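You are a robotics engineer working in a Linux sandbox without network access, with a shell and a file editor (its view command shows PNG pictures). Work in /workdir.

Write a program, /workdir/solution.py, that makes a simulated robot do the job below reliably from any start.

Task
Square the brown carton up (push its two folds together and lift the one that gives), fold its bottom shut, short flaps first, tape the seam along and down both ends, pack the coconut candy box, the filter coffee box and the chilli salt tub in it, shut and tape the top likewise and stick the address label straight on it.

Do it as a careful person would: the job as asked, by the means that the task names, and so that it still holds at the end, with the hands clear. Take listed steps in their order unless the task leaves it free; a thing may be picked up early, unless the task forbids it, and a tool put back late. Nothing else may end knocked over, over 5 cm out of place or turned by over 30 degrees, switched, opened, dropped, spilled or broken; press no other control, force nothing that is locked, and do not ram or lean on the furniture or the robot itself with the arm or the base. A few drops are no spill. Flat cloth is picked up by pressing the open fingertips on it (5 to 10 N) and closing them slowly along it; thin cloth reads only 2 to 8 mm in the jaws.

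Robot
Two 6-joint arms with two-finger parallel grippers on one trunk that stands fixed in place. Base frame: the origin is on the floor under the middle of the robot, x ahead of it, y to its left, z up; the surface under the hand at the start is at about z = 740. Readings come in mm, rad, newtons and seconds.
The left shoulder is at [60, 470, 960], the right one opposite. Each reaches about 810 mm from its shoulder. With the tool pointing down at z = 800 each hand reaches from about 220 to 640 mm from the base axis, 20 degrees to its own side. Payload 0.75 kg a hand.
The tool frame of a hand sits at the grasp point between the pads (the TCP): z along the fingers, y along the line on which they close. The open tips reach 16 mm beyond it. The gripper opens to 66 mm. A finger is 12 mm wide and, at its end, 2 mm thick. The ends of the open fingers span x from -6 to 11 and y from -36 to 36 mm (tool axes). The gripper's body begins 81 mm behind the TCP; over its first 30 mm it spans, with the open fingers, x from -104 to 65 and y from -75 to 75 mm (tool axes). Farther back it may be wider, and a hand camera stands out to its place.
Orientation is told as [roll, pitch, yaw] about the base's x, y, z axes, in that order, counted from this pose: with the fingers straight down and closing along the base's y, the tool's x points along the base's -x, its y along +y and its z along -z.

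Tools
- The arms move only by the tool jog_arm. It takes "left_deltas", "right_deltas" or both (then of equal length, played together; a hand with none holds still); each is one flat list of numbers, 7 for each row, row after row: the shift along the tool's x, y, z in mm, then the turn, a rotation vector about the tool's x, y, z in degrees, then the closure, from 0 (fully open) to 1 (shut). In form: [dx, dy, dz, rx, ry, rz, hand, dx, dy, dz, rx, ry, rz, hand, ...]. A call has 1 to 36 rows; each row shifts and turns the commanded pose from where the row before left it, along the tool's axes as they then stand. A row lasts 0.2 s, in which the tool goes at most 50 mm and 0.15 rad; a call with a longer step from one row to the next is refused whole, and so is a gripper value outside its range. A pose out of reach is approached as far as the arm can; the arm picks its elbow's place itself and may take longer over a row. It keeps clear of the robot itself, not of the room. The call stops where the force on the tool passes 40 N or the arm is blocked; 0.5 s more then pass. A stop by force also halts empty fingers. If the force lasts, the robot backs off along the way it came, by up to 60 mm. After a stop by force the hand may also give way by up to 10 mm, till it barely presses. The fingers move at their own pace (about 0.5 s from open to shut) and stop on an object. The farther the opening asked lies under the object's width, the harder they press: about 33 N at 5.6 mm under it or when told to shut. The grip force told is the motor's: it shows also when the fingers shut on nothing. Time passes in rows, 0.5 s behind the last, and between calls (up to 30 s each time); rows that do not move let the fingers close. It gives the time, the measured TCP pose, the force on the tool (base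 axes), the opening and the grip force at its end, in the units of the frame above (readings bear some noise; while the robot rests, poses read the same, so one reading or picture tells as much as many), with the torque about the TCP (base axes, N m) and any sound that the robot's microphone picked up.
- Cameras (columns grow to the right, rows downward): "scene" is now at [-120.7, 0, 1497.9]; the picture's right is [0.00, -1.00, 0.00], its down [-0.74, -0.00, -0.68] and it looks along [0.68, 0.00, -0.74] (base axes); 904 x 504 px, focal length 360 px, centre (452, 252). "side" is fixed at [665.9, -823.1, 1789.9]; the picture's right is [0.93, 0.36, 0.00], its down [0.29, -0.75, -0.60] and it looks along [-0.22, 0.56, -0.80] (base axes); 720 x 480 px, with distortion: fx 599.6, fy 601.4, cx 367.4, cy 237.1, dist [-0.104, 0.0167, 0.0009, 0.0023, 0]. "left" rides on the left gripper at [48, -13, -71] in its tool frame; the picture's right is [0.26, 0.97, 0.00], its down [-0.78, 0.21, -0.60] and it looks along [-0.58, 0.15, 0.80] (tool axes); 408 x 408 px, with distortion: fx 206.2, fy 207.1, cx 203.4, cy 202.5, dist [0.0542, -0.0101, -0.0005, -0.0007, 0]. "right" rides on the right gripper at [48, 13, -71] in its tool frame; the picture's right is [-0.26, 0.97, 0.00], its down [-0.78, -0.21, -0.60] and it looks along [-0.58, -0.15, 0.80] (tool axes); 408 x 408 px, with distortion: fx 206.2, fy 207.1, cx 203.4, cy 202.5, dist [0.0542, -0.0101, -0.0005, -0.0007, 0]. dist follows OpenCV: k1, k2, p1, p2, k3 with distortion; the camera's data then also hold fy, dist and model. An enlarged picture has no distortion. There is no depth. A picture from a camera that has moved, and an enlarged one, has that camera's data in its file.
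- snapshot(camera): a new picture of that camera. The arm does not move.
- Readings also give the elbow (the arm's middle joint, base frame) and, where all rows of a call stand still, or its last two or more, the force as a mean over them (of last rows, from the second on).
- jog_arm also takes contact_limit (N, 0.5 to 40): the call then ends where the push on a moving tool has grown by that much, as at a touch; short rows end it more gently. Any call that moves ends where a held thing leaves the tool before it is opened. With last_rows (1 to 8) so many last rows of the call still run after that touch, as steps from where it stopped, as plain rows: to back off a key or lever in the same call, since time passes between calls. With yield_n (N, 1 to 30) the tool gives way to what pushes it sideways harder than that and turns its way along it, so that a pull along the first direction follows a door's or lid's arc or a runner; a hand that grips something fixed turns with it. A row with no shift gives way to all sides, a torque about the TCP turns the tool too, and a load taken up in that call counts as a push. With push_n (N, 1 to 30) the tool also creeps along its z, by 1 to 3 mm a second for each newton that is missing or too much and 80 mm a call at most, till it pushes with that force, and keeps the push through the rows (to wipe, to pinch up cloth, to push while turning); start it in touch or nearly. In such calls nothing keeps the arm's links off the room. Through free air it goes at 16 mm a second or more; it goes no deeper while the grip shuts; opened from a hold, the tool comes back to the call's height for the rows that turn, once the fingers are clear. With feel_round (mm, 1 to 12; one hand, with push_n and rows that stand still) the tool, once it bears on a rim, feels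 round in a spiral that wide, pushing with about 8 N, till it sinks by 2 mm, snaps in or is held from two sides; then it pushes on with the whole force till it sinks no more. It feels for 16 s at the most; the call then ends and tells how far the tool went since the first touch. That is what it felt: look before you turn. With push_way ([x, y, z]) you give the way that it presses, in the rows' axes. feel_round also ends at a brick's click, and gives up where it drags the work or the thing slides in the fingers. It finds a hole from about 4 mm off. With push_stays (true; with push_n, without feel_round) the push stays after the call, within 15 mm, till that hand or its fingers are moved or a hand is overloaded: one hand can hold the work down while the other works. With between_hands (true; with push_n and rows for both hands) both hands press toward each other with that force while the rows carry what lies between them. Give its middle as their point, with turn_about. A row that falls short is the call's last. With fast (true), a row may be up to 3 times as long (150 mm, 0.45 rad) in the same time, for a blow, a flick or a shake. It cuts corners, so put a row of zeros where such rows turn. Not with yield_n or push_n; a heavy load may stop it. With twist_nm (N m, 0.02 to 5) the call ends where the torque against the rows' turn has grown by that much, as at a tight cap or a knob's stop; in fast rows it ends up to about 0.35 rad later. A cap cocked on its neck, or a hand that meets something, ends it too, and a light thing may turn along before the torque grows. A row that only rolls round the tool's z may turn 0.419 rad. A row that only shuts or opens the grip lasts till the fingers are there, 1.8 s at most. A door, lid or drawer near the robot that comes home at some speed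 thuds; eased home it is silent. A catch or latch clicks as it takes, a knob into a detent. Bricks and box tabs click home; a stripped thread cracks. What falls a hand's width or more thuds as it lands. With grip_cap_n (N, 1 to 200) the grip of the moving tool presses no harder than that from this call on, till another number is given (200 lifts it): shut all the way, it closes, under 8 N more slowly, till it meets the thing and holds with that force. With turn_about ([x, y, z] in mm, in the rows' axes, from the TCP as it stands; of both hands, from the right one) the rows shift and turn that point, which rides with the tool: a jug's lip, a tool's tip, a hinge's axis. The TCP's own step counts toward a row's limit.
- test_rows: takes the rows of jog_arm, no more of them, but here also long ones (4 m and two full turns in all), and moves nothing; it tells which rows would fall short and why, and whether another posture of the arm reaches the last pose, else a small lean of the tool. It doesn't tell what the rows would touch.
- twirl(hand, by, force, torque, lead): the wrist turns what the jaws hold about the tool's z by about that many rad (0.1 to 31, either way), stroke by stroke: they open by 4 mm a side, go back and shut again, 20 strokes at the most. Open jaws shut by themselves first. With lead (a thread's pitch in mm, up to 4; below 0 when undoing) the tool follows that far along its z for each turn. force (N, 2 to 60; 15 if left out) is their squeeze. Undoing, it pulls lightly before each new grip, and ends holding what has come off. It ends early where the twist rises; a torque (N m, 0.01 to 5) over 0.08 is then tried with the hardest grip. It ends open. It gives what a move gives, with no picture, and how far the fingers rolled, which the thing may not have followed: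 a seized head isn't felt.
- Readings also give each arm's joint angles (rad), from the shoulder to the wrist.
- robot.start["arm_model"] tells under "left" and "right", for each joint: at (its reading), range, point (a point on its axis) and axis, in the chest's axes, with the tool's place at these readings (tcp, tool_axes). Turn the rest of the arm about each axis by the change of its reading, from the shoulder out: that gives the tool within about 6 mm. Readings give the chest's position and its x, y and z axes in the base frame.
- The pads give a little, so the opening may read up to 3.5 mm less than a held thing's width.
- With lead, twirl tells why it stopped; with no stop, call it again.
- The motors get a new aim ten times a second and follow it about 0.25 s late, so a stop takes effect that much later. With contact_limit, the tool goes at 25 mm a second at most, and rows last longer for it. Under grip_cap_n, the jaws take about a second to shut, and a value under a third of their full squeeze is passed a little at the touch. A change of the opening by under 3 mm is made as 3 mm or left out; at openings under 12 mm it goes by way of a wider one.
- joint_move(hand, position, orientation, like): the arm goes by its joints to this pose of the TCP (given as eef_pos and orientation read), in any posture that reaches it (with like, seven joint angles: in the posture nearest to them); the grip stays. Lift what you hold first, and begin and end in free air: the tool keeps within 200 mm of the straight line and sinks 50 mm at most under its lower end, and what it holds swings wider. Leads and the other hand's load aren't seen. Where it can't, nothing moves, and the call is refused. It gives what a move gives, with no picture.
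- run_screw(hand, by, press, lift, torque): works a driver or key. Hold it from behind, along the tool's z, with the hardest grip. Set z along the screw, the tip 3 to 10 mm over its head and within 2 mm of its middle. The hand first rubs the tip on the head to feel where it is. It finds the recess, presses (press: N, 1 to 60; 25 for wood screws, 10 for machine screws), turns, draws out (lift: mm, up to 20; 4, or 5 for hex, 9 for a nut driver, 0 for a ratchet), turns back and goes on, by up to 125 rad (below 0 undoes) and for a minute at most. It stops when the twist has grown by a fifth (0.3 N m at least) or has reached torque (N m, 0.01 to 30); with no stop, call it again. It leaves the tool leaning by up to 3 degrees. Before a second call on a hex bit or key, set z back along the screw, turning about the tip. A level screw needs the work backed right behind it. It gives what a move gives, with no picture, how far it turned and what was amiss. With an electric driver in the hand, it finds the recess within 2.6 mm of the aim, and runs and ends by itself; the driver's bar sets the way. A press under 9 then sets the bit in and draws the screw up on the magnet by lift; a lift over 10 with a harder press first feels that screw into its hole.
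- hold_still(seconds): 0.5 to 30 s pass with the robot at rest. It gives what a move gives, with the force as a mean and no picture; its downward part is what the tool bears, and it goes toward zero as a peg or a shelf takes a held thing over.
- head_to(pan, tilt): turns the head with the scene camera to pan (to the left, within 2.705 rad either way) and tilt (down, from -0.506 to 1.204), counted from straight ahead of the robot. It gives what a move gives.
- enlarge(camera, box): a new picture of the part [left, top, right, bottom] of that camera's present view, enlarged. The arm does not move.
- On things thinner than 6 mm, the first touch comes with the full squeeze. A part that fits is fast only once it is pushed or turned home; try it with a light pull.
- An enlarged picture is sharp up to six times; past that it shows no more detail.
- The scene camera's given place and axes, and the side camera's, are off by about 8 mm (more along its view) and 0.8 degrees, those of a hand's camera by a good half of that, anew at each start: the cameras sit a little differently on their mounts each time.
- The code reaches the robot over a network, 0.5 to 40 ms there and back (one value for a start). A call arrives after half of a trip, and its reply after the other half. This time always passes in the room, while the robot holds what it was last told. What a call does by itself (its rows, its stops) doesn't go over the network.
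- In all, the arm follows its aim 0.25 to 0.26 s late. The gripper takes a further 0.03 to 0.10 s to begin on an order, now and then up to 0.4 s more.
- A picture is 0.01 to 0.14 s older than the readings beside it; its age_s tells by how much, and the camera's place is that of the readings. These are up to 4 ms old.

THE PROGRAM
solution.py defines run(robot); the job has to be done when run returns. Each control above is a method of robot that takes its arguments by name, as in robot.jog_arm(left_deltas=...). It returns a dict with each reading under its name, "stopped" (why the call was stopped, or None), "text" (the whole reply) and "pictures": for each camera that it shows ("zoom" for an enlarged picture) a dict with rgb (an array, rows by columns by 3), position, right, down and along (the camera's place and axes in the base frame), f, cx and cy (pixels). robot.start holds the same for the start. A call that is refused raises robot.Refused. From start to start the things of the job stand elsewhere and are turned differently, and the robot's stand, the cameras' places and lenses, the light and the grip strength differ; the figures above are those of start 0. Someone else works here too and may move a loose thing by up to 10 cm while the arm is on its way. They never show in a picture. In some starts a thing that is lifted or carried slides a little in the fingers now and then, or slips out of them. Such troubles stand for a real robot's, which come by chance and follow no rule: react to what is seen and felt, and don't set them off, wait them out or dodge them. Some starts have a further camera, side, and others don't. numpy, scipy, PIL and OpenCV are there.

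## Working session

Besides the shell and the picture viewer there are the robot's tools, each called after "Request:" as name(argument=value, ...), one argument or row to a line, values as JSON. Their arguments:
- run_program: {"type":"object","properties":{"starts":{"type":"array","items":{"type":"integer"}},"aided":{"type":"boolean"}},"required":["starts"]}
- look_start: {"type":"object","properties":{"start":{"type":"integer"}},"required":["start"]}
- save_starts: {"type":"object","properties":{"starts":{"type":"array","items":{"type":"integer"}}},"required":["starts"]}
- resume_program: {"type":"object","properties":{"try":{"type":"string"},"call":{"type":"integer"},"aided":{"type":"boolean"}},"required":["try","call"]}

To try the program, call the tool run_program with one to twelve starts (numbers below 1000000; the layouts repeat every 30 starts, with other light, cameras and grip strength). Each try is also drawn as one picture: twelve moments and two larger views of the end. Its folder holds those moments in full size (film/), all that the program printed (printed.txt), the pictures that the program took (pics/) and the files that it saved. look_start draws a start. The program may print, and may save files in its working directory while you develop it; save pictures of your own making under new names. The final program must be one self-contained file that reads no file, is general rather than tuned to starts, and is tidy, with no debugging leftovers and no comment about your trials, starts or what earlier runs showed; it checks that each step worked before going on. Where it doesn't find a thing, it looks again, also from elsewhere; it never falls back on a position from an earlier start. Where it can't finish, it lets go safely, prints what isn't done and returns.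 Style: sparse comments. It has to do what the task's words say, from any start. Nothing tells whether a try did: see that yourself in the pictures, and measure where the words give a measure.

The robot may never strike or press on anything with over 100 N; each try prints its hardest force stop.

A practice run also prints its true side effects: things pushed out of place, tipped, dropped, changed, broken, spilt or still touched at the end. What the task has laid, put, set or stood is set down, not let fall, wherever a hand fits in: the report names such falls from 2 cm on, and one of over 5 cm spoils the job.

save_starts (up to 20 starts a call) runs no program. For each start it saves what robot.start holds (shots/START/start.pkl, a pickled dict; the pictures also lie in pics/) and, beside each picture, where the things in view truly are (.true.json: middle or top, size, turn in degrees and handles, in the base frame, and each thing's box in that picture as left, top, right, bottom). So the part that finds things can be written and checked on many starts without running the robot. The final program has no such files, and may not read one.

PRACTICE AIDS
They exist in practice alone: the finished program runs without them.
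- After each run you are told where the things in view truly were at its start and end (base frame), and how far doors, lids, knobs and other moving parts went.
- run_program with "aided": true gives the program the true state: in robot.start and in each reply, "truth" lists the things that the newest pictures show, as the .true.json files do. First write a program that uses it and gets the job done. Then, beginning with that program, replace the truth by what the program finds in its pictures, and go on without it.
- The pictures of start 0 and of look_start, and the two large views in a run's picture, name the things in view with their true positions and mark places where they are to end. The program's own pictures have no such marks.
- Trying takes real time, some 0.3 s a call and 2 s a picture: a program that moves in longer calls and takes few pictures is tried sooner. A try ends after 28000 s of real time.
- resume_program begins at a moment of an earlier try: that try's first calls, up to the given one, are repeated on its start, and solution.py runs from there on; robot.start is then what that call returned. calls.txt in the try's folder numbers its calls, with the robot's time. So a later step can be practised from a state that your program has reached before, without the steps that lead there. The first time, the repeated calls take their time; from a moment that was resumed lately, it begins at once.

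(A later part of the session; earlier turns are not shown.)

View /workdir/v/ends.png

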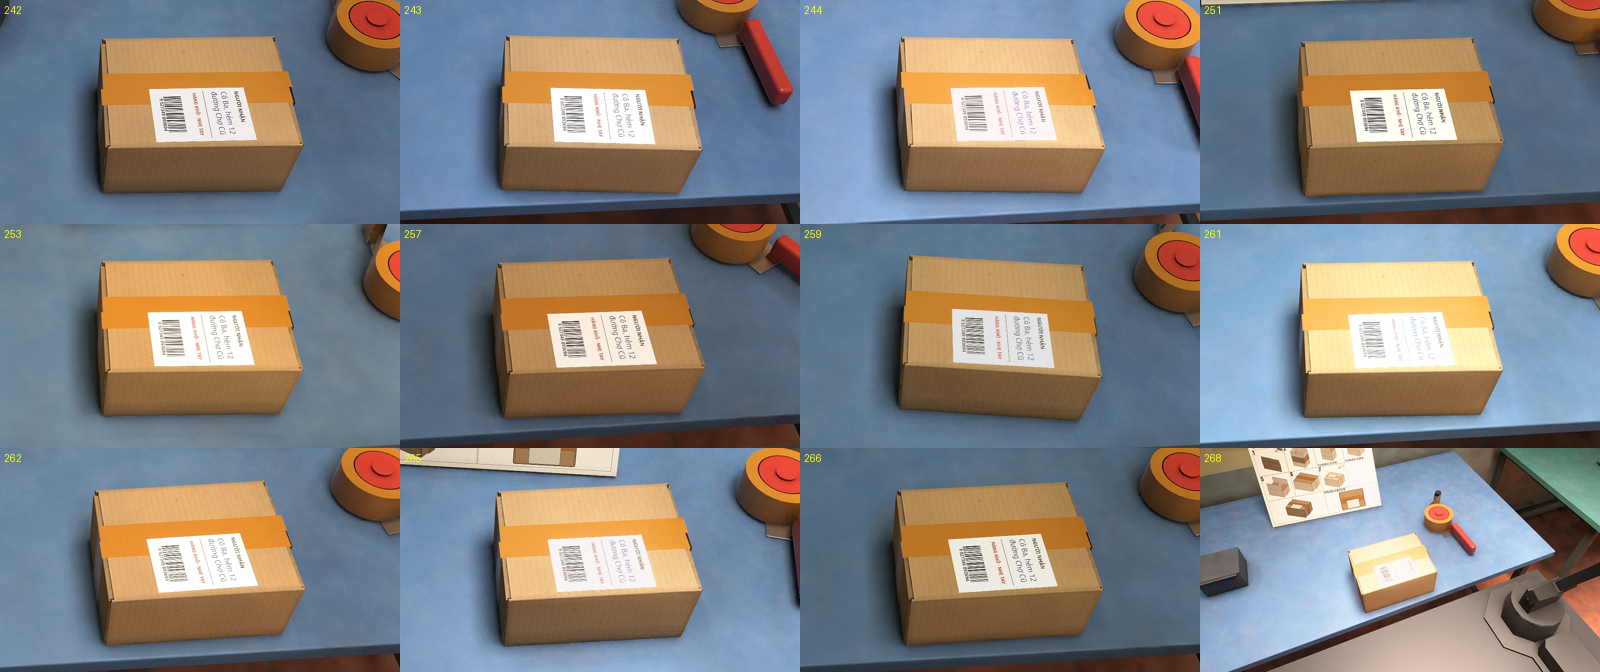

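```bash
cd /workdir && cmp solution.py keep/sol_125.py && echo same && ls v/ | head -30 && cat dev/walls.py && cat dev/pics.py
```

```text
same
a.png
anch.pkl
b.png
boxset0.pkl
boxset1.pkl
c0.png
c1.png
c2.png
c3.png
d0.png
d1.png
d10.png
d11.png
d2.png
d3.png
d4.png
d5.png
d6.png
d7.png
d8.png
d9.png
ends.png
gun0.png
gun1.png
gun2.png
m.png
m0.png
m1.png
obs.pkl
walls.png
# hand-camera pictures of both end walls from the last check of each taping
import sys,glob,json
from PIL import Image, ImageDraw
import numpy as np
run=sys.argv[1]; ds=sorted(glob.glob(f'/workdir/runs/{run}_start*')); S=200
out=Image.new('RGB',(S*8,S*((len(ds)+1)//2)))
for i,d in enumerate(ds):
    fs=sorted(glob.glob(d+'/pics/*_zoom.png'))
    hand=[]
    for f in fs:
        j=json.load(open(f[:-4]+'.json'))
        hand.append((int(f.split('/')[-1][:3]) if f.split('/')[-1][3]=='_' else int(f.split('/')[-1][:4]),f,j['position']))
    hand.sort()
    pairs=[(a,b) for a,b in zip(hand,hand[1:]) if b[0]==a[0]+1 and a[2][2]<1100 and b[2][2]<1100 and a[2][1]-b[2][1]>300]
    if "Not done" in open(d+"/printed.txt").read(): continue
    packs=[h[0] for h in hand if h[2][2]<1100 and not any(h in p for p in pairs) and h[0]>pairs[0][0][0]]
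    bottom=[p for p in pairs if p[0][0]<packs[0]][-1]; top=pairs[-1]
    for k,h in enumerate(bottom+top):
        im=Image.open(h[1]).convert('RGB').resize((S,S)); ImageDraw.Draw(im).text((4,4),d.split('start')[-1]+' '+['botL','botR','topL','topR'][k],fill='yellow')
        out.paste(im,((i%2*4+k)*S,i//2*S))
out.save('/workdir/v/walls.png')
# python3 dev/pics.py RUN_startN t0 t1 [cols width]: montage of the program's pictures between two robot times
import sys,glob,json
from PIL import Image, ImageDraw
d='/workdir/runs/'+sys.argv[1]; t0,t1=map(float,sys.argv[2:4]); cols,w=(map(int,sys.argv[4:6]) if len(sys.argv)>4 else (4,400))
ts=[(int(l.split()[0]),float(l.split()[1])) for l in open(d+'/calls.txt') if 'enlarge' in l]
fs=sorted(glob.glob(d+'/pics/*_zoom.png'),key=lambda f:int(f.split('/')[-1].split('_')[0]))
print(len(ts),len(fs))
sel=[(n,t,f) for (n,t),f in zip(ts,fs) if t0<=t<=t1]
h=int(w*.56); out=Image.new('RGB',(cols*w,h*((len(sel)+cols-1)//cols)))
for i,(n,t,f) in enumerate(sel):
    im=Image.open(f).convert('RGB'); im.thumbnail((w,h)); ImageDraw.Draw(im).text((4,4),f'call {n} t {t} {f.split("/")[-1][:4]}',fill='yellow'); out.paste(im,(i%cols*w,i//cols*h))
out.save('/workdir/v/m.png')
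```

```bash
cd /workdir && cat src/i_label.py
```

```text
# ---------------------------------------------------------------- the label

def pinching(label, x, z, dip, gap=0):
    """The fingers above and below the near end of a label at that pose."""
    return Way(label.at(x, 0, z), label.R @ aimed(0, dip) @ Rz(90), gap)


def label_place(box):
    return Pose(box.at(-39, 0, LID), box.R @ Rz(-90))


def laying(place):
    """The drooping end touches first, and stays where it is while the rest comes down."""
    return [pinching(place, *s) for s in ((-100, 110, 8), (-36, 58, 8), (-36, 32, 8), (-39, 12, 28))]


def take_label(job, label):
    left = job.left
    path = [pinching(label, *s) for s in ((-95, 90, 30, 26), (-80, -3, 24, 26), (-42, -3, 24, 26), (-45, 35, 24), (-60, 110, 15))]
    left.enter(path + laying(label_place(job.box)))
    left.go(path[1], step=20)
    share = job.rig.look(label.P, 240).share([label.place(LABEL)], 'white')
    print('label share', round(share, 2))  # DEV
    if share < .45:
        raise Failed('the label has been moved')
    left.go(path[2], step=10)
    left.grip(0, grip_cap_n=200)
    print('pinch', lags(job), truth_label(job, label))  # DEV
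    left.go(path[3], step=10)
    left.go(path[4], step=20)


def fetch_label(job):
    """Bring the label over the carton, from its feeder unless the fingers are shut on it already."""
    left, pinched = job.left, not job.left.goal.gap
    box = see_box(job, SHUT) if pinched else centred(job, SHUT)
    try:
        label = see_label(job)
    except Failed:
        if not pinched:
            raise
        left.enter(laying(label_place(box)))
    else:
        take_label(job, label)
    left.go(*laying(label_place(box))[:2], step=20, hold=3)


def find_held_label(sight, way):
    """The pose that the label in the fingers would have if it lay level."""
    level = Pose(way.P, Rz(heading(way.R[:, 2])))

    def pose(along, aside, yaw):
        return Pose(level.at(0, aside, 0), level.R @ Rz(yaw)).at(42 + along, 0, 0), level.R @ Rz(yaw)

    def shape(along, aside, yaw, droop):
        P, R = pose(along, aside, yaw)
        start, parts = P - R @ vec(57, 0, -2), []
        for dip in (8, 8 + droop * .7, 8 + droop):
            parts.append(Pose(start, R @ Ry(dip)).place(cuboid((0, 38), (-38, 38), (0,))))
            start = start + R @ Ry(dip) @ X * 38
        return parts

    x, quality = sight.fit([(shape, ['white'], ['card', 'table'])], [(0, 0, yaw, 30) for yaw in (-20, 0, 20)], (4, 4, 4, 8))
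    print('held label', x.round(1), round(quality, 2))  # DEV
    if quality < .8:
        raise Failed('the label is not seen in the fingers')
    return x


def stick_label(job):
    rig, left, right = job.rig, job.left, job.right

    def pressing(x, z=0, force=0, gap=36):
        place = label_place(job.box)
        return Way(place.at(x, 0, z), place.R @ aimed(180, 65), gap, -Z * force)

    def dab(x):
        right.go(pressing(x, 20), pressing(x), pressing(x, 0, 12), step=12, hold=3)
        print('dab', lags(job), truth_label(job, place))  # DEV
        right.go(pressing(x), pressing(x, 20), step=12)

    rig.withdraw()
    fetch_label(job)
    right.enter([pressing(110, 90), pressing(38, 25), pressing(-45)])
    box = see_box(job, SHUT)
    place = label_place(box)
    along, aside, yaw, _ = find_held_label(rig.look(left.now.P + vec(0, -45, -15), 220), left.now)
    R = place.R @ Rz(-yaw)
    hand = Pose(place.at(-42 - along, 0, 0) + R @ vec(42, -aside, 0), R)
    print(truth_label(job, place))  # DEV
    path = laying(hand)
    left.go(*path[1:], step=8, turn=.06)
    print('laid', lags(job), truth_label(job, place))  # DEV
    dab(38)
    dab(4)
    left.go(path[-1].moved(Z * 3).opened(12), hold=3)
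    left.go(pinching(hand, -80, 24, 28, 12), pinching(hand, -150, 80, 28, 12), step=12)
    dab(-38)
    hold = holding_flaps(box).moved(box.R @ Y * 14)
    left.go(hold.moved(vec(0, 40, 70)), hold.moved(Z * 15), hold, hold.pushing(-Z * 20), step=20)
    for gap in (16, 56):
        right.go(pressing(-48, 15, 0, gap), pressing(-48, 0, 0, gap), pressing(-48, 0, 6, gap), pressing(48, 0, 6, gap),
                 pressing(48, 0, 0, gap), pressing(48, 20, 0, gap), step=12)
        print('wiped', lags(job), truth_label(job, place), truth_box(job)[:34])  # DEV
    rig.withdraw()
    check_label(job)


def check_label(job):
    place = label_place(see_box(job, SHUT))
    label = search(job.rig, lambda sight: find_label(sight, place.P[2], lambda p: norm(p - place.P[:2]) < 60), place.P)
    print('label at', ((label.P - place.P) @ job.box.R).round(1), round(wrap(label.yaw - place.yaw, 180), 1), truth_label(job, place))  # DEV
    shot(job, 'end', job.box.at(0, 0, 30), 300)  # DEV
    if abs(wrap(label.yaw - place.yaw, 180)) > 8:
        raise Failed('the label is not straight')
```

```bash
cd /workdir && sed -i 's/    if "Not done" in open(d+"\/printed.txt").read(): continue/    txt=open(d+"\/printed.txt").read()\n    if "Not done" in txt and "label" not in txt: continue/' dev/walls.py && sed -i "s/im=Image.open(h\[1\]).convert('RGB').resize((S,S));/im=Image.open(h[1]).convert('RGB').resize((S,S)); a=np.asarray(im)\/255.; g=np.log(.5)\/np.log(np.clip(a[50:150,50:150].mean(),.05,.5)); im=Image.fromarray((a**g*255).astype('uint8'));/" dev/walls.py && python3 dev/walls.py 125 && cat runs/125_start268/printed.txt && tail -30 runs/125_start268/calls.txt | cut -c1-150
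```

```text
Trouble packing the goods: the chilli salt tub has been moved.
Trouble sticking the label on: the label is not seen.
Trouble sticking the label on: the label is not seen.
Trouble sticking the label on: the label is not seen.
Trouble sticking the label on: the label is not seen.
Not done: sticking the label on.
622 908.9 s snapshot
623 909.0 s enlarge
624 910.2 s head_to
625 910.2 s snapshot
626 910.3 s enlarge
627 910.5 s enlarge
628 910.5 s enlarge
629 911.8 s head_to
630 911.8 s snapshot
631 911.8 s enlarge
632 913.1 s head_to
633 913.1 s snapshot
634 914.4 s head_to
635 914.4 s snapshot
636 914.4 s enlarge
637 915.7 s head_to
638 915.7 s snapshot
639 915.7 s enlarge
640 915.9 s enlarge
641 916.0 s enlarge
642 917.2 s head_to
643 917.2 s snapshot
644 917.3 s enlarge
645 918.6 s head_to
646 918.6 s snapshot
647 919.8 s head_to
648 919.8 s snapshot
649 919.9 s enlarge
650 921.1 s head_to
651 921.1 s snapshot
```

View /workdir/v/walls.png

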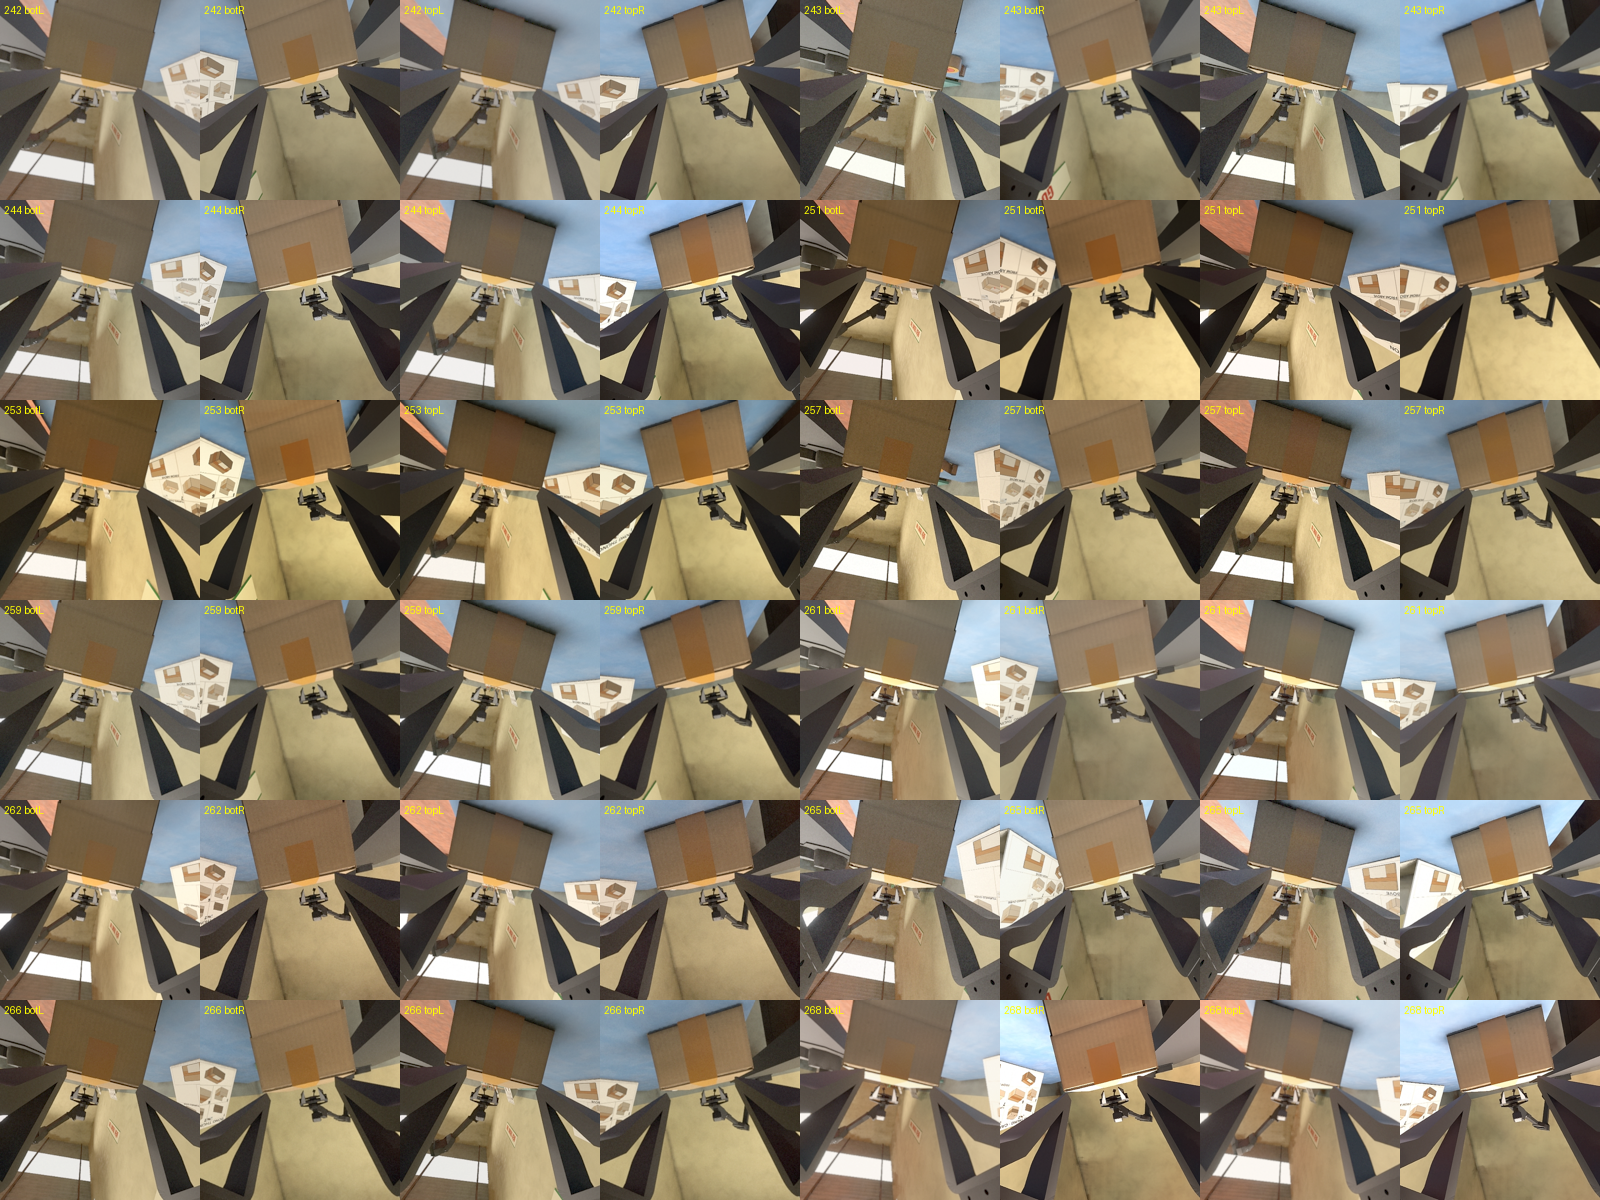

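```bash
cd /workdir && cat src/c_vision.py
```

```text
# ---------------------------------------------------------------- shapes

TABLE, WORK_Y = 740, -220
HALF_LENGTH, HALF_WIDTH, BOARD, FLAP = 110, 80, 3, 80
LONG_HINGE, SHORT_HINGE = 51, 47
STRAIGHT, SHUT = (0, 0, 0, 0), (90, 90, 90, 90)

GUN_HEIGHT = 769
GRIP, HUB, ROLLER = vec(-85, -17, 0), vec(35, 9, 0), vec(140, -50, 0)
GUN_HANDLE = cuboid((-153, -23), (-28, -6), (-16, 16))
GUN_ROLL = cylinder(*HUB[:2], 54, (-24, 24))
GUN_DISC = cylinder(*HUB[:2], 33, (24,))
GUN_NOSE = np.vstack([cylinder(*ROLLER[:2], 11, (-24, 24)), cuboid((70,), (-30, 20), (-24,))])
GUN_PLATE = np.array([(x, y, -29) for x, y in ((-42, -34), (-42, 26), (70, 26), (150, -47), (142, -58))], float)
GUN_RESTS = [(np.eye(3), GUN_HEIGHT), (Rx(180), 766),
             (Ry(-21) @ Rx(-90), 789), (Ry(48) @ Rx(-90), 827), (Ry(-6.5) @ Rx(90), 786)]
GUN_ON_TRUNK = [(Ry(20) @ Rx(-23), 803)]

LABEL_HEIGHT = 815
LABEL = cuboid((-57, 57), (-38, 38), (0,))

Good = namedtuple('Good', 'name colour length width height axis')
CANDY = Good('coconut candy box', 'green', 110, 50, 34, None)
COFFEE = Good('filter coffee box', 'red', 90, 52, 40, None)
TUB = Good('chilli salt tub', 'card', 54, 54, 46, 'z')
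GOODS = CANDY, COFFEE, TUB

HAND_BODY = np.vstack([cuboid((-37, 20), range(-75, 76, 30), (-75, -97)), cuboid((-100, -70), (-22, 22), (-94,)),
                       cuboid((-113, 60), (-22, 22), (-117,)), cuboid((60,), (0,), (-75,)),
                       cuboid((-35, 35), (-35, 35), (-140, -200))])
FINGER_SECTIONS = (0, 6, 2, 16), (-4, 9, 7, 6), (-8, 12, 12, -4), (-17, 20, 22, -27), (-27, 27, 26, -50)


class Pose(namedtuple('Pose', 'P R')):
    def at(self, x, y, z):
        return self.P + self.R @ vec(x, y, z)

    def place(self, points):
        return self.P + points @ self.R.T

    @property
    def yaw(self):
        return heading(self.R[:, 1]) - 90


TRUNK = Pose(vec(0, 0, 900), np.eye(3)), vec(170, 700, 300)
TRUNK_TOP = cuboid((60, 175), (-600, 0), (837,))


def on_its_side(good):
    return good._replace(width=good.height, height=good.width, axis=good.axis and 'y')


def good_shape(good):
    x, y, z = (vec(-.5, .5) * size for size in good[2:5])
    if good.axis == 'z':
        return cylinder(0, 0, x[1], z)
    return cylinder(0, 0, x[1], y) @ Rx(90) if good.axis else cuboid(x, y, z)


def carton_shape(corner, upper, lower):
    """The panels of the carton: y along its length, z along the tube; flaps in the order far, left, near, right."""
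    across = vec(sin(corner), -cos(corner), 0) * HALF_WIDTH
    corners = [across - Y * HALF_LENGTH, across + Y * HALF_LENGTH, Y * HALF_LENGTH - across, -Y * HALF_LENGTH - across]
    panels = []
    for i, hinge in enumerate((LONG_HINGE, SHORT_HINGE) * 2):
        a, b = corners[i], corners[(i + 1) % 4]
        along = unit(b - a)
        out = vec(along[1], -along[0], 0)
        edge = np.array([a - along * 2, b + along * 2])
        panels.append(np.vstack([edge + Z * z + out * t for z in (hinge, -hinge) for t in (0, BOARD)]))
        edge = np.array([a + along * 2, b - along * 2])
        for up, fold in ((Z, upper[i]), (-Z, lower[i])):
            way, face = up * cos(fold) - out * sin(fold), out * cos(fold) + up * sin(fold)
            panels.append(np.vstack([edge + up * hinge + way * r + face * t for r in (0, FLAP) for t in (0, BOARD)]))
    return np.array(panels)


def lying_shape(x, y, yaw, corner, tilt=0):
    """The carton on its side, by the middle of the wall that it lies on; tilt lifts it about its left fold."""
    R = Rz(yaw) @ Rx(-tilt)
    fold = vec(x, y, TABLE + BOARD) + Rz(yaw) @ Y * HALF_LENGTH
    centre = fold + R @ vec(0, -HALF_LENGTH - HALF_WIDTH * cos(corner), HALF_WIDTH * sin(corner))
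    return Pose(centre, R @ Ry(-90)).place(carton_shape(corner, STRAIGHT, STRAIGHT))


def hand_points(way):
    fingers = [cuboid((back, front), vec(-1, 1) * (way.gap / 2 + thick), (z,)) for back, front, thick, z in FINGER_SECTIONS]
    return Pose(way.P - way.R @ TIP, way.R).place(np.vstack([*fingers, HAND_BODY]))


def clearance(points, blocks):
    """How near the points come to the blocks (pose, half sizes)."""
    beyond = [np.abs((points - pose.P) @ pose.R) - half for pose, half in blocks]
    return min((np.linalg.norm(np.maximum(d, 0), axis=1) + np.minimum(d.max(1), 0)).min() for d in beyond)


def finger_shape(side, gap, length=1., margin=0.):
    tip = cuboid((-margin, 6 + margin), (-margin, 1 + margin), (16 + margin,))
    root = cuboid((-9 - margin, 14 + margin), (-margin, 9.5 + margin), (-8,))
    return (np.vstack([tip, tip + (root - tip) * length]) + Y * gap / 2) * vec(1, side, 1)


# ---------------------------------------------------------------- vision

def find_table_colour(rgb):
    """The table is the bluest thing in view."""
    logs = np.log(cv2.GaussianBlur(rgb.astype(np.float32), (0, 0), 1.5) + 4).reshape(-1, 3)
    logs = logs[logs[:, 2] > np.percentile(logs[:, 2], 80) - .6]
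    blue = logs[:, 2] - logs[:, 0]
    return np.median(logs[blue > np.percentile(blue, 97) - .15], 0)


def around(pose, by):
    """Starts for a fit: the pose's x, y and yaw, and the same shifted to four sides."""
    return [(*pose.P[:2] + by * vec(*side), pose.yaw) for side in ((0, 0), (1, 0), (-1, 0), (0, 1), (0, -1))]


def covered(masks):
    """Each mask less those that follow it."""
    return [mask * (sum(masks[i + 1:]) == 0) for i, mask in enumerate(masks)]


class Sight:
    """A picture with its camera; colours are judged against the blue of the table."""

    def __init__(self, picture, error, table_colour=None):
        self.rgb, self.picture = picture['rgb'], picture
        self.focal, self.centre = picture['f'], vec(picture['cx'], picture['cy'])
        self.table_colour, self.classes = table_colour, None
        self.correct(error)

    def correct(self, error):
        axes = np.array([self.picture[k] for k in ('right', 'down', 'along')], float)
        self.origin, self.axes = vec(*self.picture['position']) + error[:3] @ axes, rot(error[3:]) @ axes

    def project(self, P):
        d = (P - self.origin) @ self.axes.T
        return self.centre + self.focal * d[..., :2] / d[..., 2:]

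    def shows(self, P):
        u = self.project(P)
        return (u > 0).all() and (u < self.rgb.shape[1::-1]).all()

    def scale(self, P):
        return self.focal / ((P - self.origin) @ self.axes[2])

    def ground(self, u, z):
        ray = np.concatenate([(u - self.centre) / self.focal, np.ones_like(u[..., :1])], -1) @ self.axes
        return self.origin + ray * (z - self.origin[2]) / ray[..., 2:]

    def colour(self, *names):
        if self.classes is None:
            logs = np.log(cv2.GaussianBlur(self.rgb.astype(np.float32), (0, 0), .8) + 4)
            r, light, b = np.moveaxis(logs - self.table_colour, -1, 0)
            r, b = r - light, b - light
            red = (r > .55) & (b > np.interp(r, (.55, .72, 1.4), (-.42, -.7, -1.04)))
            white = (self.rgb.min(2) > 235) | (light > .25) & (b - r < -.28) & (r > .08) & (r < .4) & (b > -.36)
            card = ~red & ((r > .36) & (b < np.where(light > -.5, -.45, -.64)) | (light > .15) & (r > .15) & (b < -.36))
            self.classes = {'table': ~white & (b - r > -.28) & (b > -.25) & (r > -.2), 'green': (r < .02) & (b < -.42),
                            'red': red, 'white': white, 'card': card, 'orange': card & (r > .74) & (b < -.95),
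                            'warm': r + b / 2 > .3}
        return np.any([self.classes[name] for name in names], 0)

    def ignore(self, parts):
        """Take no colour from where these parts show."""
        self.colour('card')
        elsewhere = self.draw(parts) == 0
        self.classes = {name: mask & elsewhere for name, mask in self.classes.items()}

    def weight(self, own, others):
        """How much each pixel speaks for a part of those own colours; a colour named again counts again."""
        return sum(self.colour(name) * np.float32(sign) for names, sign in ((own, 1), (others, -1)) for name in names)

    def tint(self, points):
        """The median hue about these points, whatever the light's strength."""
        u = self.project(points).astype(np.float32)[None]
        logs = np.log(cv2.remap(self.rgb, u[..., 0], u[..., 1], cv2.INTER_LINEAR)[0] + 4.)
        return np.median(logs[:, ::2] - logs[:, 1:2], 0)

    def blobs(self, mask, z, least):
        """Patches of at least that many mm2 at height z, largest first: (area, points on that plane)."""
        mask = cv2.morphologyEx(mask.astype(np.uint8), cv2.MORPH_OPEN, np.ones((3, 3)))
        found = []
        for contour in cv2.findContours(mask, cv2.RETR_EXTERNAL, cv2.CHAIN_APPROX_NONE)[0]:
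            points = self.ground(contour[:, 0].astype(float), z)
            area = cv2.contourArea(points[:, :2].astype(np.float32))
            if area > least:
                found.append((area, points))
        return sorted(found, key=lambda blob: -blob[0])

    def draw(self, parts, size=None, corner=0, zoom=1):
        """The silhouette of convex parts, in the picture or in a window of it."""
        mask = np.zeros(size or self.rgb.shape[:2], np.uint8)
        for part in parts:
            u = (self.project(part) - corner) * zoom
            cv2.fillConvexPoly(mask, cv2.convexHull((u * 16).astype(np.int32)), 1, cv2.LINE_8, 4)
        return mask.astype(np.float32)

    def share(self, parts, *names):
        """Which part of the silhouette has one of these colours."""
        mask = self.draw(parts)
        return float((mask * self.colour(*names)).sum() / max(mask.sum(), 1))

    def explained(self, parts, name):
        """Which part of the patches of that colour that it overlaps the silhouette covers."""
        mask = cv2.dilate(self.draw(parts), np.ones((7, 7))) > 0
        patches = cv2.connectedComponents(cv2.erode(self.colour(name).astype(np.uint8), np.ones((5, 5))))[1]
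        overlapped = np.isin(patches, patches[mask & (patches > 0)])
        return float(mask[overlapped].sum()) / max(overlapped.sum(), 1)

    def fit(self, layers, starts, steps, rounds=5, doubt=None, covering=False):
        """Find the parameters for which the silhouettes cover most of their own colours and least of others.

        layers: (parameters -> convex parts, own colours, other colours). doubt: how far the parameters may
        lie from the start. Gives the parameters and how well they fit, 1 at best.
        """
        u = self.project(np.vstack([part for shape, _, _ in layers for s in starts for part in shape(*s)]))
        margin = 20 + .15 * np.ptp(u, axis=0).max()
        corner, end = (np.clip(bound, 0, self.rgb.shape[1::-1]) for bound in (u.min(0) - margin, u.max(0) + margin))
        extent = np.maximum(end - corner, 20)
        zoom = 360 / math.sqrt(extent.prod())
        size = tuple(int(n) for n in extent * zoom)
        window = np.c_[np.eye(2), -corner] * zoom
        weights = [cv2.warpAffine(self.weight(*colours), window, size).ravel() for _, *colours in layers]

        def masks(x):
            drawn = [self.draw(shape(*x), size[::-1], corner, zoom).ravel() for shape, _, _ in layers]
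            return covered(drawn) if covering else drawn

        def gain(x, start):
            total = sum(m @ w for m, w in zip(masks(x), weights))
            return total if doubt is None else total - 20 * (((x - start) / doubt) ** 2).sum()

        def climb(x, start, steps, rounds):
            best, moves = gain(x, start), list(np.diag(steps))
            for _ in range(rounds):
                for _ in range(12):
                    origin = x
                    for move in moves + [None]:
                        move = x - origin if move is None else move
                        for sign in (1, -1):
                            while move.any() and (value := gain(x + sign * move, start)) > best:
                                x, best = x + sign * move, value
                    if x is origin:
                        break
                moves = [move / 2 for move in moves]
            return best, x, start

        steps = vec(*steps)
        rough = sorted((climb(vec(*s), vec(*s), steps, 1) for s in starts), key=lambda o: -o[0])
        x = max((climb(x, start, steps / 2, rounds - 1) for _, x, start in rough[:3]), key=lambda o: o[0])[1]
        right, known, area = np.sum([(m @ w, m @ np.abs(w), m.sum()) for m, w in zip(masks(x), weights)], 0)
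        return x, float(right / max(known, .3 * area, 1))

    def fingertips(self, way, reach):
        """Where the two fingertips of a hand at about `way` show: (side, pixel) for those seen clearly."""
        hand = Pose(way.P - way.R @ TIP, way.R)
        bright = cv2.GaussianBlur(self.rgb, (0, 0), 1).max(2).astype(np.float32)
        levels = vec(.5, .62, .74, .86) * min(np.percentile(bright, 70), 170)
        scale = self.scale(way.P)
        n, span = int(36 * scale), int(reach * scale)
        scores, expected = [], []
        for side in (1, -1):
            u = self.project(hand.at(TIP[0], side * way.gap / 2, TIP[2]))
            finger, halo, longer = (self.draw([hand.place(finger_shape(side, way.gap, *size))], (2 * n + 1,) * 2, u - n)
                                    for size in ((1, 0), (.9, 3.5), (1.8, 0)))
            halo *= 1 - longer
            patch = cv2.getRectSubPix(bright, (2 * (n + span) + 1,) * 2, tuple(u))
            darks = [1 / (1 + np.exp((patch - float(level)) / 6)) for level in levels]
            template = finger / finger.sum() - halo / halo.sum()
            scores.append(np.max([cv2.matchTemplate(dark, template, cv2.TM_CCORR) for dark in darks], 0))
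            expected.append(u)
        slack = np.ones((int(8 * scale) | 1,) * 2, np.uint8)
        near = np.zeros_like(scores[0])
        near[cv2.minMaxLoc(sum(cv2.dilate(s, slack) for s in scores))[3][::-1]] = 1
        peaks = [cv2.minMaxLoc(s * cv2.dilate(near, slack)) for s in scores]
        return [(side, u + peak[3] - span) for side, u, peak in zip((1, -1), expected, peaks) if peak[1] > .78]


def middle(points):
    return vec(*cv2.minAreaRect(points[:, :2].astype(np.float32))[0])


def find_lying(sight, guess, free):
    """The carton on its side: x, y, yaw, corner angle, tilt; `free` says which of them are sought."""
    def filled(x):
        full = vec(*guess[0])
        full[free] = x
        full[3] = np.clip(full[3], 0, 137)
        return full

    def shape(*x):
        return lying_shape(*filled(x))

    x, quality = sight.fit([(shape, ['card'], ['table'])], [vec(*g)[free] for g in guess], vec(8, 8, 4, 6, 3)[free],
                           doubt=vec(30, 30, 4, 90, 90)[free])
    print(f'q{quality:.2f} e{sight.explained(shape(*x), "card"):.2f}', end=' ')  # DEV
    if quality < .9 or sight.explained(shape(*x), 'card') < .8:
        raise Failed('the carton is not seen lying on the table')
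    return filled(x)


def find_flat(sight):
    for _, points in sight.blobs(sight.colour('card'), TABLE + 9, 40000):
        x, y = middle(points)
        guess = [(*(vec(x, y, 0) + Rz(yaw) @ Y * HALF_WIDTH)[:2], yaw, 2, 0) for yaw in (-50, -25, 0, 25, 50)]
        return find_lying(sight, guess, [0, 1, 2])[:3]
    raise Failed('the flat carton is not seen')


def fit_good(sight, good, starts, floor, others):
    def pose(x, y, yaw):
        return Pose(vec(x, y, floor + good.height / 2), Rz(yaw))

    layer = lambda *x: [pose(*x).place(good_shape(good))], [good.colour], others
    x, quality = sight.fit([layer], starts, (4, 4, 8 * (good.axis != 'z')))
    return pose(*x), quality


def find_good(sight, good, ignored):
    """The good as it stands or lies, and its pose."""
    hidden = cv2.dilate(sight.draw(ignored), np.ones((11, 11))) > 0
    mask = cv2.morphologyEx((sight.colour(good.colour) & ~hidden).astype(np.uint8), cv2.MORPH_CLOSE, np.ones((5, 5)))
    options = []
    for area, outline in sight.blobs(mask, TABLE + good.height / 2, .4 * good.length * good.width):
        if area > 3 * good.length * good.width or good.axis and sight.share([outline], 'orange') < .03:
            continue
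        patch = sight.draw([outline])
        for form, bonus in ((good, 0), (on_its_side(good), -.1)):
            starts = [(*middle(outline), yaw) for yaw in range(0, 180, 180 if form.axis == 'z' else 30)]
            pose, quality = fit_good(sight, form, starts, TABLE, ['table'])
            drawn = sight.draw([pose.place(good_shape(form))])
            common = (patch * drawn).sum()
            options.append((quality * common / patch.sum() * (common / drawn.sum()) ** .4 + bonus, form, pose))
    quality, form, pose = max(options, key=lambda o: o[0], default=(0, None, None))
    print('good', good.colour, vec(*[o[0] for o in options]).round(2), end=' ')  # DEV
    if quality < .72:
        raise Failed(f'the {good.name} is not seen')
    return form, pose


def find_gun(sight, known=None):
    def pose(x, y, yaw):
        return Pose(vec(x, y, GUN_HEIGHT) - Rz(yaw) @ HUB, Rz(yaw))

    def layer(part, own, others):
        return lambda *x: [pose(*x).place(part)], own, others

    layers = [layer(GUN_HANDLE, ['red'], ['table']), layer(GUN_ROLL, ['card', 'red'], ['table']),
              layer(GUN_DISC, ['red'], ['card'])]
    guesses = [[(*middle(outline), yaw) for yaw in range(-60, 91, 15)]
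               for area, outline in sight.blobs(sight.colour('red'), GUN_HEIGHT + 24, 1500)
               if area < 5000 and sight.share([cylinder(*middle(outline), 52, (GUN_HEIGHT + 24,))], 'card') > .3]
    for starts in guesses + ([[(*known.at(*HUB)[:2], known.yaw)]] if known else []):
        x, quality = sight.fit(layers, starts, (6, 6, 4))
        if quality > .85 and sight.share(layers[0][0](*x), 'red') > .25 and sight.share(layers[1][0](*x), 'card') > .2:
            return pose(*x)
    raise Failed('the tape gun is not seen')


def find_fallen_gun(sight, carton):
    """The gun on its plate, upside down, on edge or leaning on the trunk; the shiny plate may show any colour."""
    shown = cv2.dilate(sight.draw(carton), np.ones((9, 9))) == 0
    table = [outline for _, outline in sight.blobs(sight.colour('table'), TABLE, 8000)]
    sight.classes = {name: mask & shown for name, mask in sight.classes.items()}
    sight.classes['red'] &= sight.draw([TRUNK_TOP] + (table and [np.vstack(table)])) > 0

    def fitted(rest, height, outline):
        def pose(x, y, yaw):
            return Pose(vec(x, y, height), Rz(yaw) @ rest)

        def layer(from_hub, from_plate, own, others):
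            def shape(*x):
                gun = pose(*x)
                return [gun.place(part) for part in (from_hub if (sight.origin - gun.P) @ gun.R[:, 2] > 0 else from_plate)]
            return shape, own, others

        layers = [layer([GUN_ROLL, GUN_NOSE], [GUN_ROLL, GUN_NOSE], ['card'], ['table', 'red']),
                  layer([GUN_HANDLE, GUN_DISC], [GUN_HANDLE, GUN_DISC * vec(1, 1, -1)], ['red'] * 4, ['table', 'card']),
                  layer([], [GUN_PLATE], ['card', 'white'], [])]
        starts = [(*middle(sight.ground(sight.project(outline), height + (rest @ spot)[2])) - (Rz(yaw) @ rest @ spot)[:2], yaw)
                  for yaw in range(0, 360, 30) for spot in (GRIP, HUB)]
        x, quality = sight.fit(layers, starts, (10, 10, 8), covering=True)
        masks = covered([sight.draw(shape(*x)) for shape, _, _ in layers])
        roll, red, plate = ((mask * sight.weight(*colours)).sum() / sight.scale(outline[0]) ** 2
                            for mask, (_, *colours) in zip(masks, layers))
        print('fallen parts', middle(outline).round(), vec(roll, red, plate).round(-2), round(quality, 2)) if quality > .8 and red > 4000 else 0  # DEV
        may_be_floor = middle(outline)[0] < 240 and roll + plate < 1000
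        sure = quality > .8 and red > 4000 and sight.shows(pose(*x).at(*GRIP)) and not may_be_floor
        return (roll + red + plate / 2) * quality * sure, pose(*x)

    options = [fitted(*rest, outline) for area, outline in sight.blobs(sight.colour('red'), GUN_HEIGHT, 500)
               if area < 12000 and middle(outline)[1] < -120
               for rest in GUN_RESTS + GUN_ON_TRUNK * bool(middle(outline)[0] < 280)]
    support, gun = max(options, key=lambda o: o[0], default=(0, None))
    print('fallen', vec(*[o[0] for o in options]).round(-3) / 1000)  # DEV
    if support <= 0:
        raise Failed('the tape gun is not seen')
    return gun


def find_label(sight, z, wanted):
    mask = cv2.morphologyEx(sight.colour('white').astype(np.uint8), cv2.MORPH_CLOSE, np.ones((7, 7)))
    for _, outline in sight.blobs(mask, z, 5000):
        centre, size, angle = cv2.minAreaRect(outline[:, :2].astype(np.float32))
        if abs(max(size) - 114) < 14 and abs(min(size) - 76) < 10 and wanted(vec(*centre)):
            return Pose(vec(*centre, z), Rz(wrap(angle + 90 * (size[1] > size[0]), 180)))
    raise Failed('the label is not seen')


def find_table_edge(sight):
    """The x of the table's near edge where the carton is worked on; the blue rim below it shows 20 mm nearer."""
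    xs, ys = np.mgrid[150:450:2., -620:350:10.]
    u = sight.project(np.dstack([xs, ys, np.full_like(xs, TABLE)])).astype(np.float32)
    blue = cv2.remap(sight.colour('table').astype(np.uint8), u[..., 0], u[..., 1], cv2.INTER_NEAREST)
    solid = cv2.erode(blue, np.ones((5, 1), np.uint8))
    seen = solid.any(0)
    if seen.sum() < 20:
        raise Failed('the table is not seen')
    lines = [xs[solid.argmax(0), 0][seen] - slope * (ys[0, seen] - WORK_Y) for slope in np.linspace(-.2, .2, 41)]
    edges = max(lines, key=lambda e: (np.abs(e - np.percentile(e, 25)) < 4).sum())
    return float(np.percentile(edges, 25)) + 16
```

```bash
cd /workdir && python3 dev/pics.py 125_start268 800 925 && grep -n "search\|def see_label\|def see_box" -A0 src/*.py; cat src/z_run.py; sed -n 1,200p src/d_start.py
```

```text
160 160
src/b_robot.py:245:            done = lost and re.search(r'row (\d+)', stop)
--
src/d_start.py:90:def search(rig, find, near=None, height=260):
--
src/d_start.py:135:    x, y, yaw = search(job.rig, find_flat)
--
src/d_start.py:140:def see_label(job):
--
src/d_start.py:142:    job.label = search(job.rig, lambda sight: find_label(sight, LABEL_HEIGHT, lambda p: p[1] > -50), near)
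--
src/d_start.py:151:    job.goods = dict(search(job.rig, lambda sight: find_good(sight, good, ignored), known.get(good.name))
--
src/d_start.py:158:    job.edge = search(rig, find_table_edge)
--
src/d_start.py:160:    job.gun_home = job.gun_left = search(rig, find_gun)
--
src/e_erect.py:202:def see_box(job, *folds, corner=90):
--
src/e_erect.py:213:    job.box, job.flaps = search(job.rig, find, job.box.P + Z * 20, 440)
--
src/g_tape.py:48:        return search(job.rig, lambda sight: find_gun(sight, expected), expected.P)
--
src/g_tape.py:53:            return find(look_down(job, *place)) if place else search(job.rig, find, expected.P, 460)
--
src/g_tape.py:199:    gun = search(job.rig, lambda sight: find_gun(sight, home), home.P)
--
src/i_label.py:113:    label = search(job.rig, lambda sight: find_label(sight, place.P[2], lambda p: norm(p - place.P[:2]) < 60), place.P)


# ---------------------------------------------------------------- the job

STEPS = [('finding the things', survey, 2), ('squaring the carton up', square_up, 5), ('standing it bottom up', stand, 3),
         ('folding the bottom shut', shut, 4), ('taping the bottom', tape, 8), ('turning the carton upright', turn_over, 3),
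         ('packing the goods', pack, 8), ('folding the top shut', shut, 4), ('taping the top', tape, 8),
         ('sticking the label on', stick_label, 4)]


def let_go(job):
    """Put the tape gun down if it is in the hand, and park both arms."""
    for _ in range(3):
        try:
            job.right.check_hold()
            if job.gun and job.right.held:
                clear_gun(job)
                put_gun_back(job)
            job.gun = None
            return job.rig.withdraw()
        except TROUBLES as failure:
            print('While letting go:', failure)
    with suppress(*TROUBLES):
        job.rig.park()


def attempt(job, name, step, tries):
    tries = min(tries, TRIES)  # DEV
    for job.tries in range(tries):
        try:
            step(job)
            return True
        except TROUBLES as failure:
            print(f'Trouble {name}: {failure}.')
            trouble(job, failure)  # DEV
            let_go(job)
    return False


def run(robot):
    job = Job(Rig(robot))
    begin(job)  # DEV
    for done, step in enumerate(STEPS):
        if done < job.done: continue  # DEV
        if done >= LAST: return  # DEV
        if not attempt(job, *step):
            print('Not done:', ', '.join(name for name, _, _ in STEPS[done:]) + '.')
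            return
        job.done = done + 1; mark(job, step[1].__name__)  # DEV
    print('The carton is packed, taped and labelled.')


# ---------------------------------------------------------------- finding the bearings

HEAD = -.06, .87
SHOWING = [(0, .4, 2.8, -.8, -1.5, -.8), (.1, -.2, 2.4, -1.7, -1.3, -.1), (-.1, .5, 1.9, -1.9, -1.5, -.2),
           (.7, .8, 1.3, -1.9, -1.2, .2), (1, .9, 1.1, -1.3, -1, -.1), (1, .7, 1.6, -.7, -.8, .2),
           (1, .9, .8, 1.2, 1, -1.8), (.4, .1, 1.8, .6, 1.6, -1.8)]
EXPECTED_ERROR = np.r_[6, 6, 9, .01, .01, .01, np.tile(np.r_[vec(1.4, .6, .6, 3.5, .9, 3.5) * DEG, 3, 3, 3], 2)]
RESTING = vec(0, 1.2, 0)


def assume(rig, x):
    rig.camera_error, rig.left.zero, rig.left.mount, rig.right.zero, rig.right.mount = np.split(
        x * EXPECTED_ERROR, (6, 12, 15, 21))


def adjust(job):
    """Solve for the camera's mounting and the arms' errors, from the fingertips seen and the table touched."""
    rig = job.rig

    def misses(x):
        assume(rig, x)
        out = []
        for side, motors, gap, picture, finger, pixel in job.sightings:
            arm, sight = getattr(rig, side), Sight(picture, rig.camera_error)
            way = arm.way_at(motors + arm.zero)
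            out += list((sight.project(way.P + way.R[:, 1] * finger * gap / 2) - pixel) / sight.scale(way.P))
        for side, motors in job.touches:
            arm = getattr(rig, side)
            way = arm.way_at(motors + arm.zero)
            out += [way.P[2] - 3 * abs(way.R[2, 0]) - TABLE] * 3
        return np.r_[out, x * .7]

    plans = [arm.plan - arm.zero for arm in rig.arms]
    for loss in ('soft_l1', 'cauchy'):
        job.errors = least_squares(misses, job.errors, loss=loss, f_scale=3, max_nfev=12).x
    spread = np.median(np.abs(misses(job.errors)[:-len(job.errors)]))
    for arm, plan in zip(rig.arms, plans):
        arm.plan = plan + arm.zero
        arm.goal = arm.way_at(arm.plan)
    rig.wide.correct(rig.camera_error)
    print('cal', len(job.sightings), spread.round(2), rig.camera_error[:3].round(1), *[f'{(a.zero / DEG).round(1)} {a.mount.round(1)}' for a in rig.arms]) if job.touches else 0  # DEV
    return spread


def calibrate(job):
    """Show the fingertips to the scene camera in several postures."""
    rig = job.rig
    rig.park()
    rig.face(*HEAD)
    rig.table_colour = find_table_colour(rig.wide.rgb)
    shots = []
    for arm in rig.arms:
        poses = np.array(SHOWING) * JOINT_SIGN[arm.side]
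        arm.jump(np.r_[PARKED, poses[0, 3:]])
        for q in poses:
            arm.jump(q)
            shots.append((arm, arm.motors, arm.gap, rig.look(arm.now.P, 280)))
        arm.park()
        arm.jump(np.r_[PARKED, RESTING])
    for reach in (70, 20, 6):
        job.sightings = []
        for arm, motors, gap, sight in shots:
            sight.correct(rig.camera_error)
            job.sightings += [(arm.side, motors, gap, dict(sight.picture, rgb=None), *tip)
                              for tip in sight.fingertips(arm.way_at(motors + arm.zero).opened(gap), reach)]
        spread = adjust(job) if job.sightings else 9
    if spread > 2 or min(sum(s[0] == arm.side for s in job.sightings) for arm in rig.arms) < 7:
        raise Failed('the fingertips are not seen clearly')


def touch_table(job):
    """Lower both hands until they rest on the table, and correct the arms' heights by that."""
    rig = job.rig
    heights = {arm: [arm.now.P[2]] for arm in rig.arms}
    for _ in range(14):
        rig.play({arm: [arm.goal.moved(-Z * 2.5)] for arm in heights})
        for arm, zs in list(heights.items()):
            zs.append(arm.now.P[2])
            if len(zs) > 3 and zs[-4] - zs[-1] < 2.2:
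                job.touches += [(arm.side, arm.motors)] * bool(zs[-1] < TABLE + 8.5)
                print('touch', arm.side, vec(*zs).round(1), 'aim', arm.goal.P[2].round(1), end='; ')  # DEV
                del heights[arm]
        if not heights:
            return adjust(job)
    raise Failed('the table is not felt')


def search(rig, find, near=None, height=260):
    """Look for a thing about the place where it should be, then everywhere, then with the arms and the head moved."""
    if near is not None:
        try:
            return find(rig.look(near, height))
        except Failed:
            pass
    try:
        return find(rig.look(vec(430, -80, TABLE), 760))
    except Failed:
        pass
    for pan in (.3, -.4):
        rig.face(pan, HEAD[1])
        try:
            return find(rig.look(vec(430, 700 * pan, TABLE), 760))
        except Failed as failure:
            reason = failure
        finally:
            rig.face(*HEAD)
    raise reason


class Job:
    """What is known of the things, and how often the present step has been tried."""

    def __init__(self, rig):
        self.rig, self.left, self.right = rig, rig.left, rig.right
        self.edge = self.work = self.lying = self.box = self.flaps = self.label = None
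        self.gun = self.gun_home = self.gun_left = self.carried = None
        self.goods, self.packed, self.sightings, self.touches = {}, [], [], []
        self.errors = np.zeros(len(EXPECTED_ERROR))
        self.folded, self.taped, self.tries = False, False, 0


def obstacles(job, but=None, carton=True):
    """Blocks to keep clear of: goods, the label and its feeder, the tape gun and the standing carton."""
    gun, label = job.gun_home, job.label
    blocks = [(pose, vec(*good[2:5]) / 2) for good, pose in job.goods.items() if good != but]
    blocks += [(label, vec(58, 39, 4)), (Pose(label.at(26, 0, -35), label.R), vec(61, 62, 38)),
               (Pose(gun.at(0, -25, 0), gun.R), vec(155, 22, 18))]
    blocks += [(Pose(gun.at(*HUB), Rz(a)), vec(54, 22, 26)) for a in (0, 45, 90, 135)]
    return blocks + [(job.box, vec(88, 118, 135))] * bool(carton and job.box)


def see_flat(job):
    x, y, yaw = search(job.rig, find_flat)
    job.lying = vec(x, y, yaw, 2, 0)
    return Pose(vec(x, y, TABLE), Rz(yaw))


def see_label(job):
    near = job.label and job.label.P
    job.label = search(job.rig, lambda sight: find_label(sight, LABEL_HEIGHT, lambda p: p[1] > -50), near)
    return job.label


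def see_goods(job):
    """Look for the goods that are not packed yet."""
    carton = job.box.place(carton_shape(90, STRAIGHT, SHUT)) if job.box else lying_shape(*job.lying)
    ignored = [*carton, job.gun_home.place(np.vstack([GUN_HANDLE, GUN_ROLL]))]
    known = {good.name: pose.P for good, pose in job.goods.items()}
    job.goods = dict(search(job.rig, lambda sight: find_good(sight, good, ignored), known.get(good.name))
                     for good in GOODS if all(good.name != other.name for other in job.packed))


def survey(job):
    rig = job.rig
    calibrate(job)
    job.edge = search(rig, find_table_edge)
    job.work = vec(np.clip(job.edge + 90, 365, 410), WORK_Y, TABLE)
    job.gun_home = job.gun_left = search(rig, find_gun)
    see_flat(job)
    see_label(job)
    see_goods(job)
    compare(job); print('edge', job.edge)  # DEV
```

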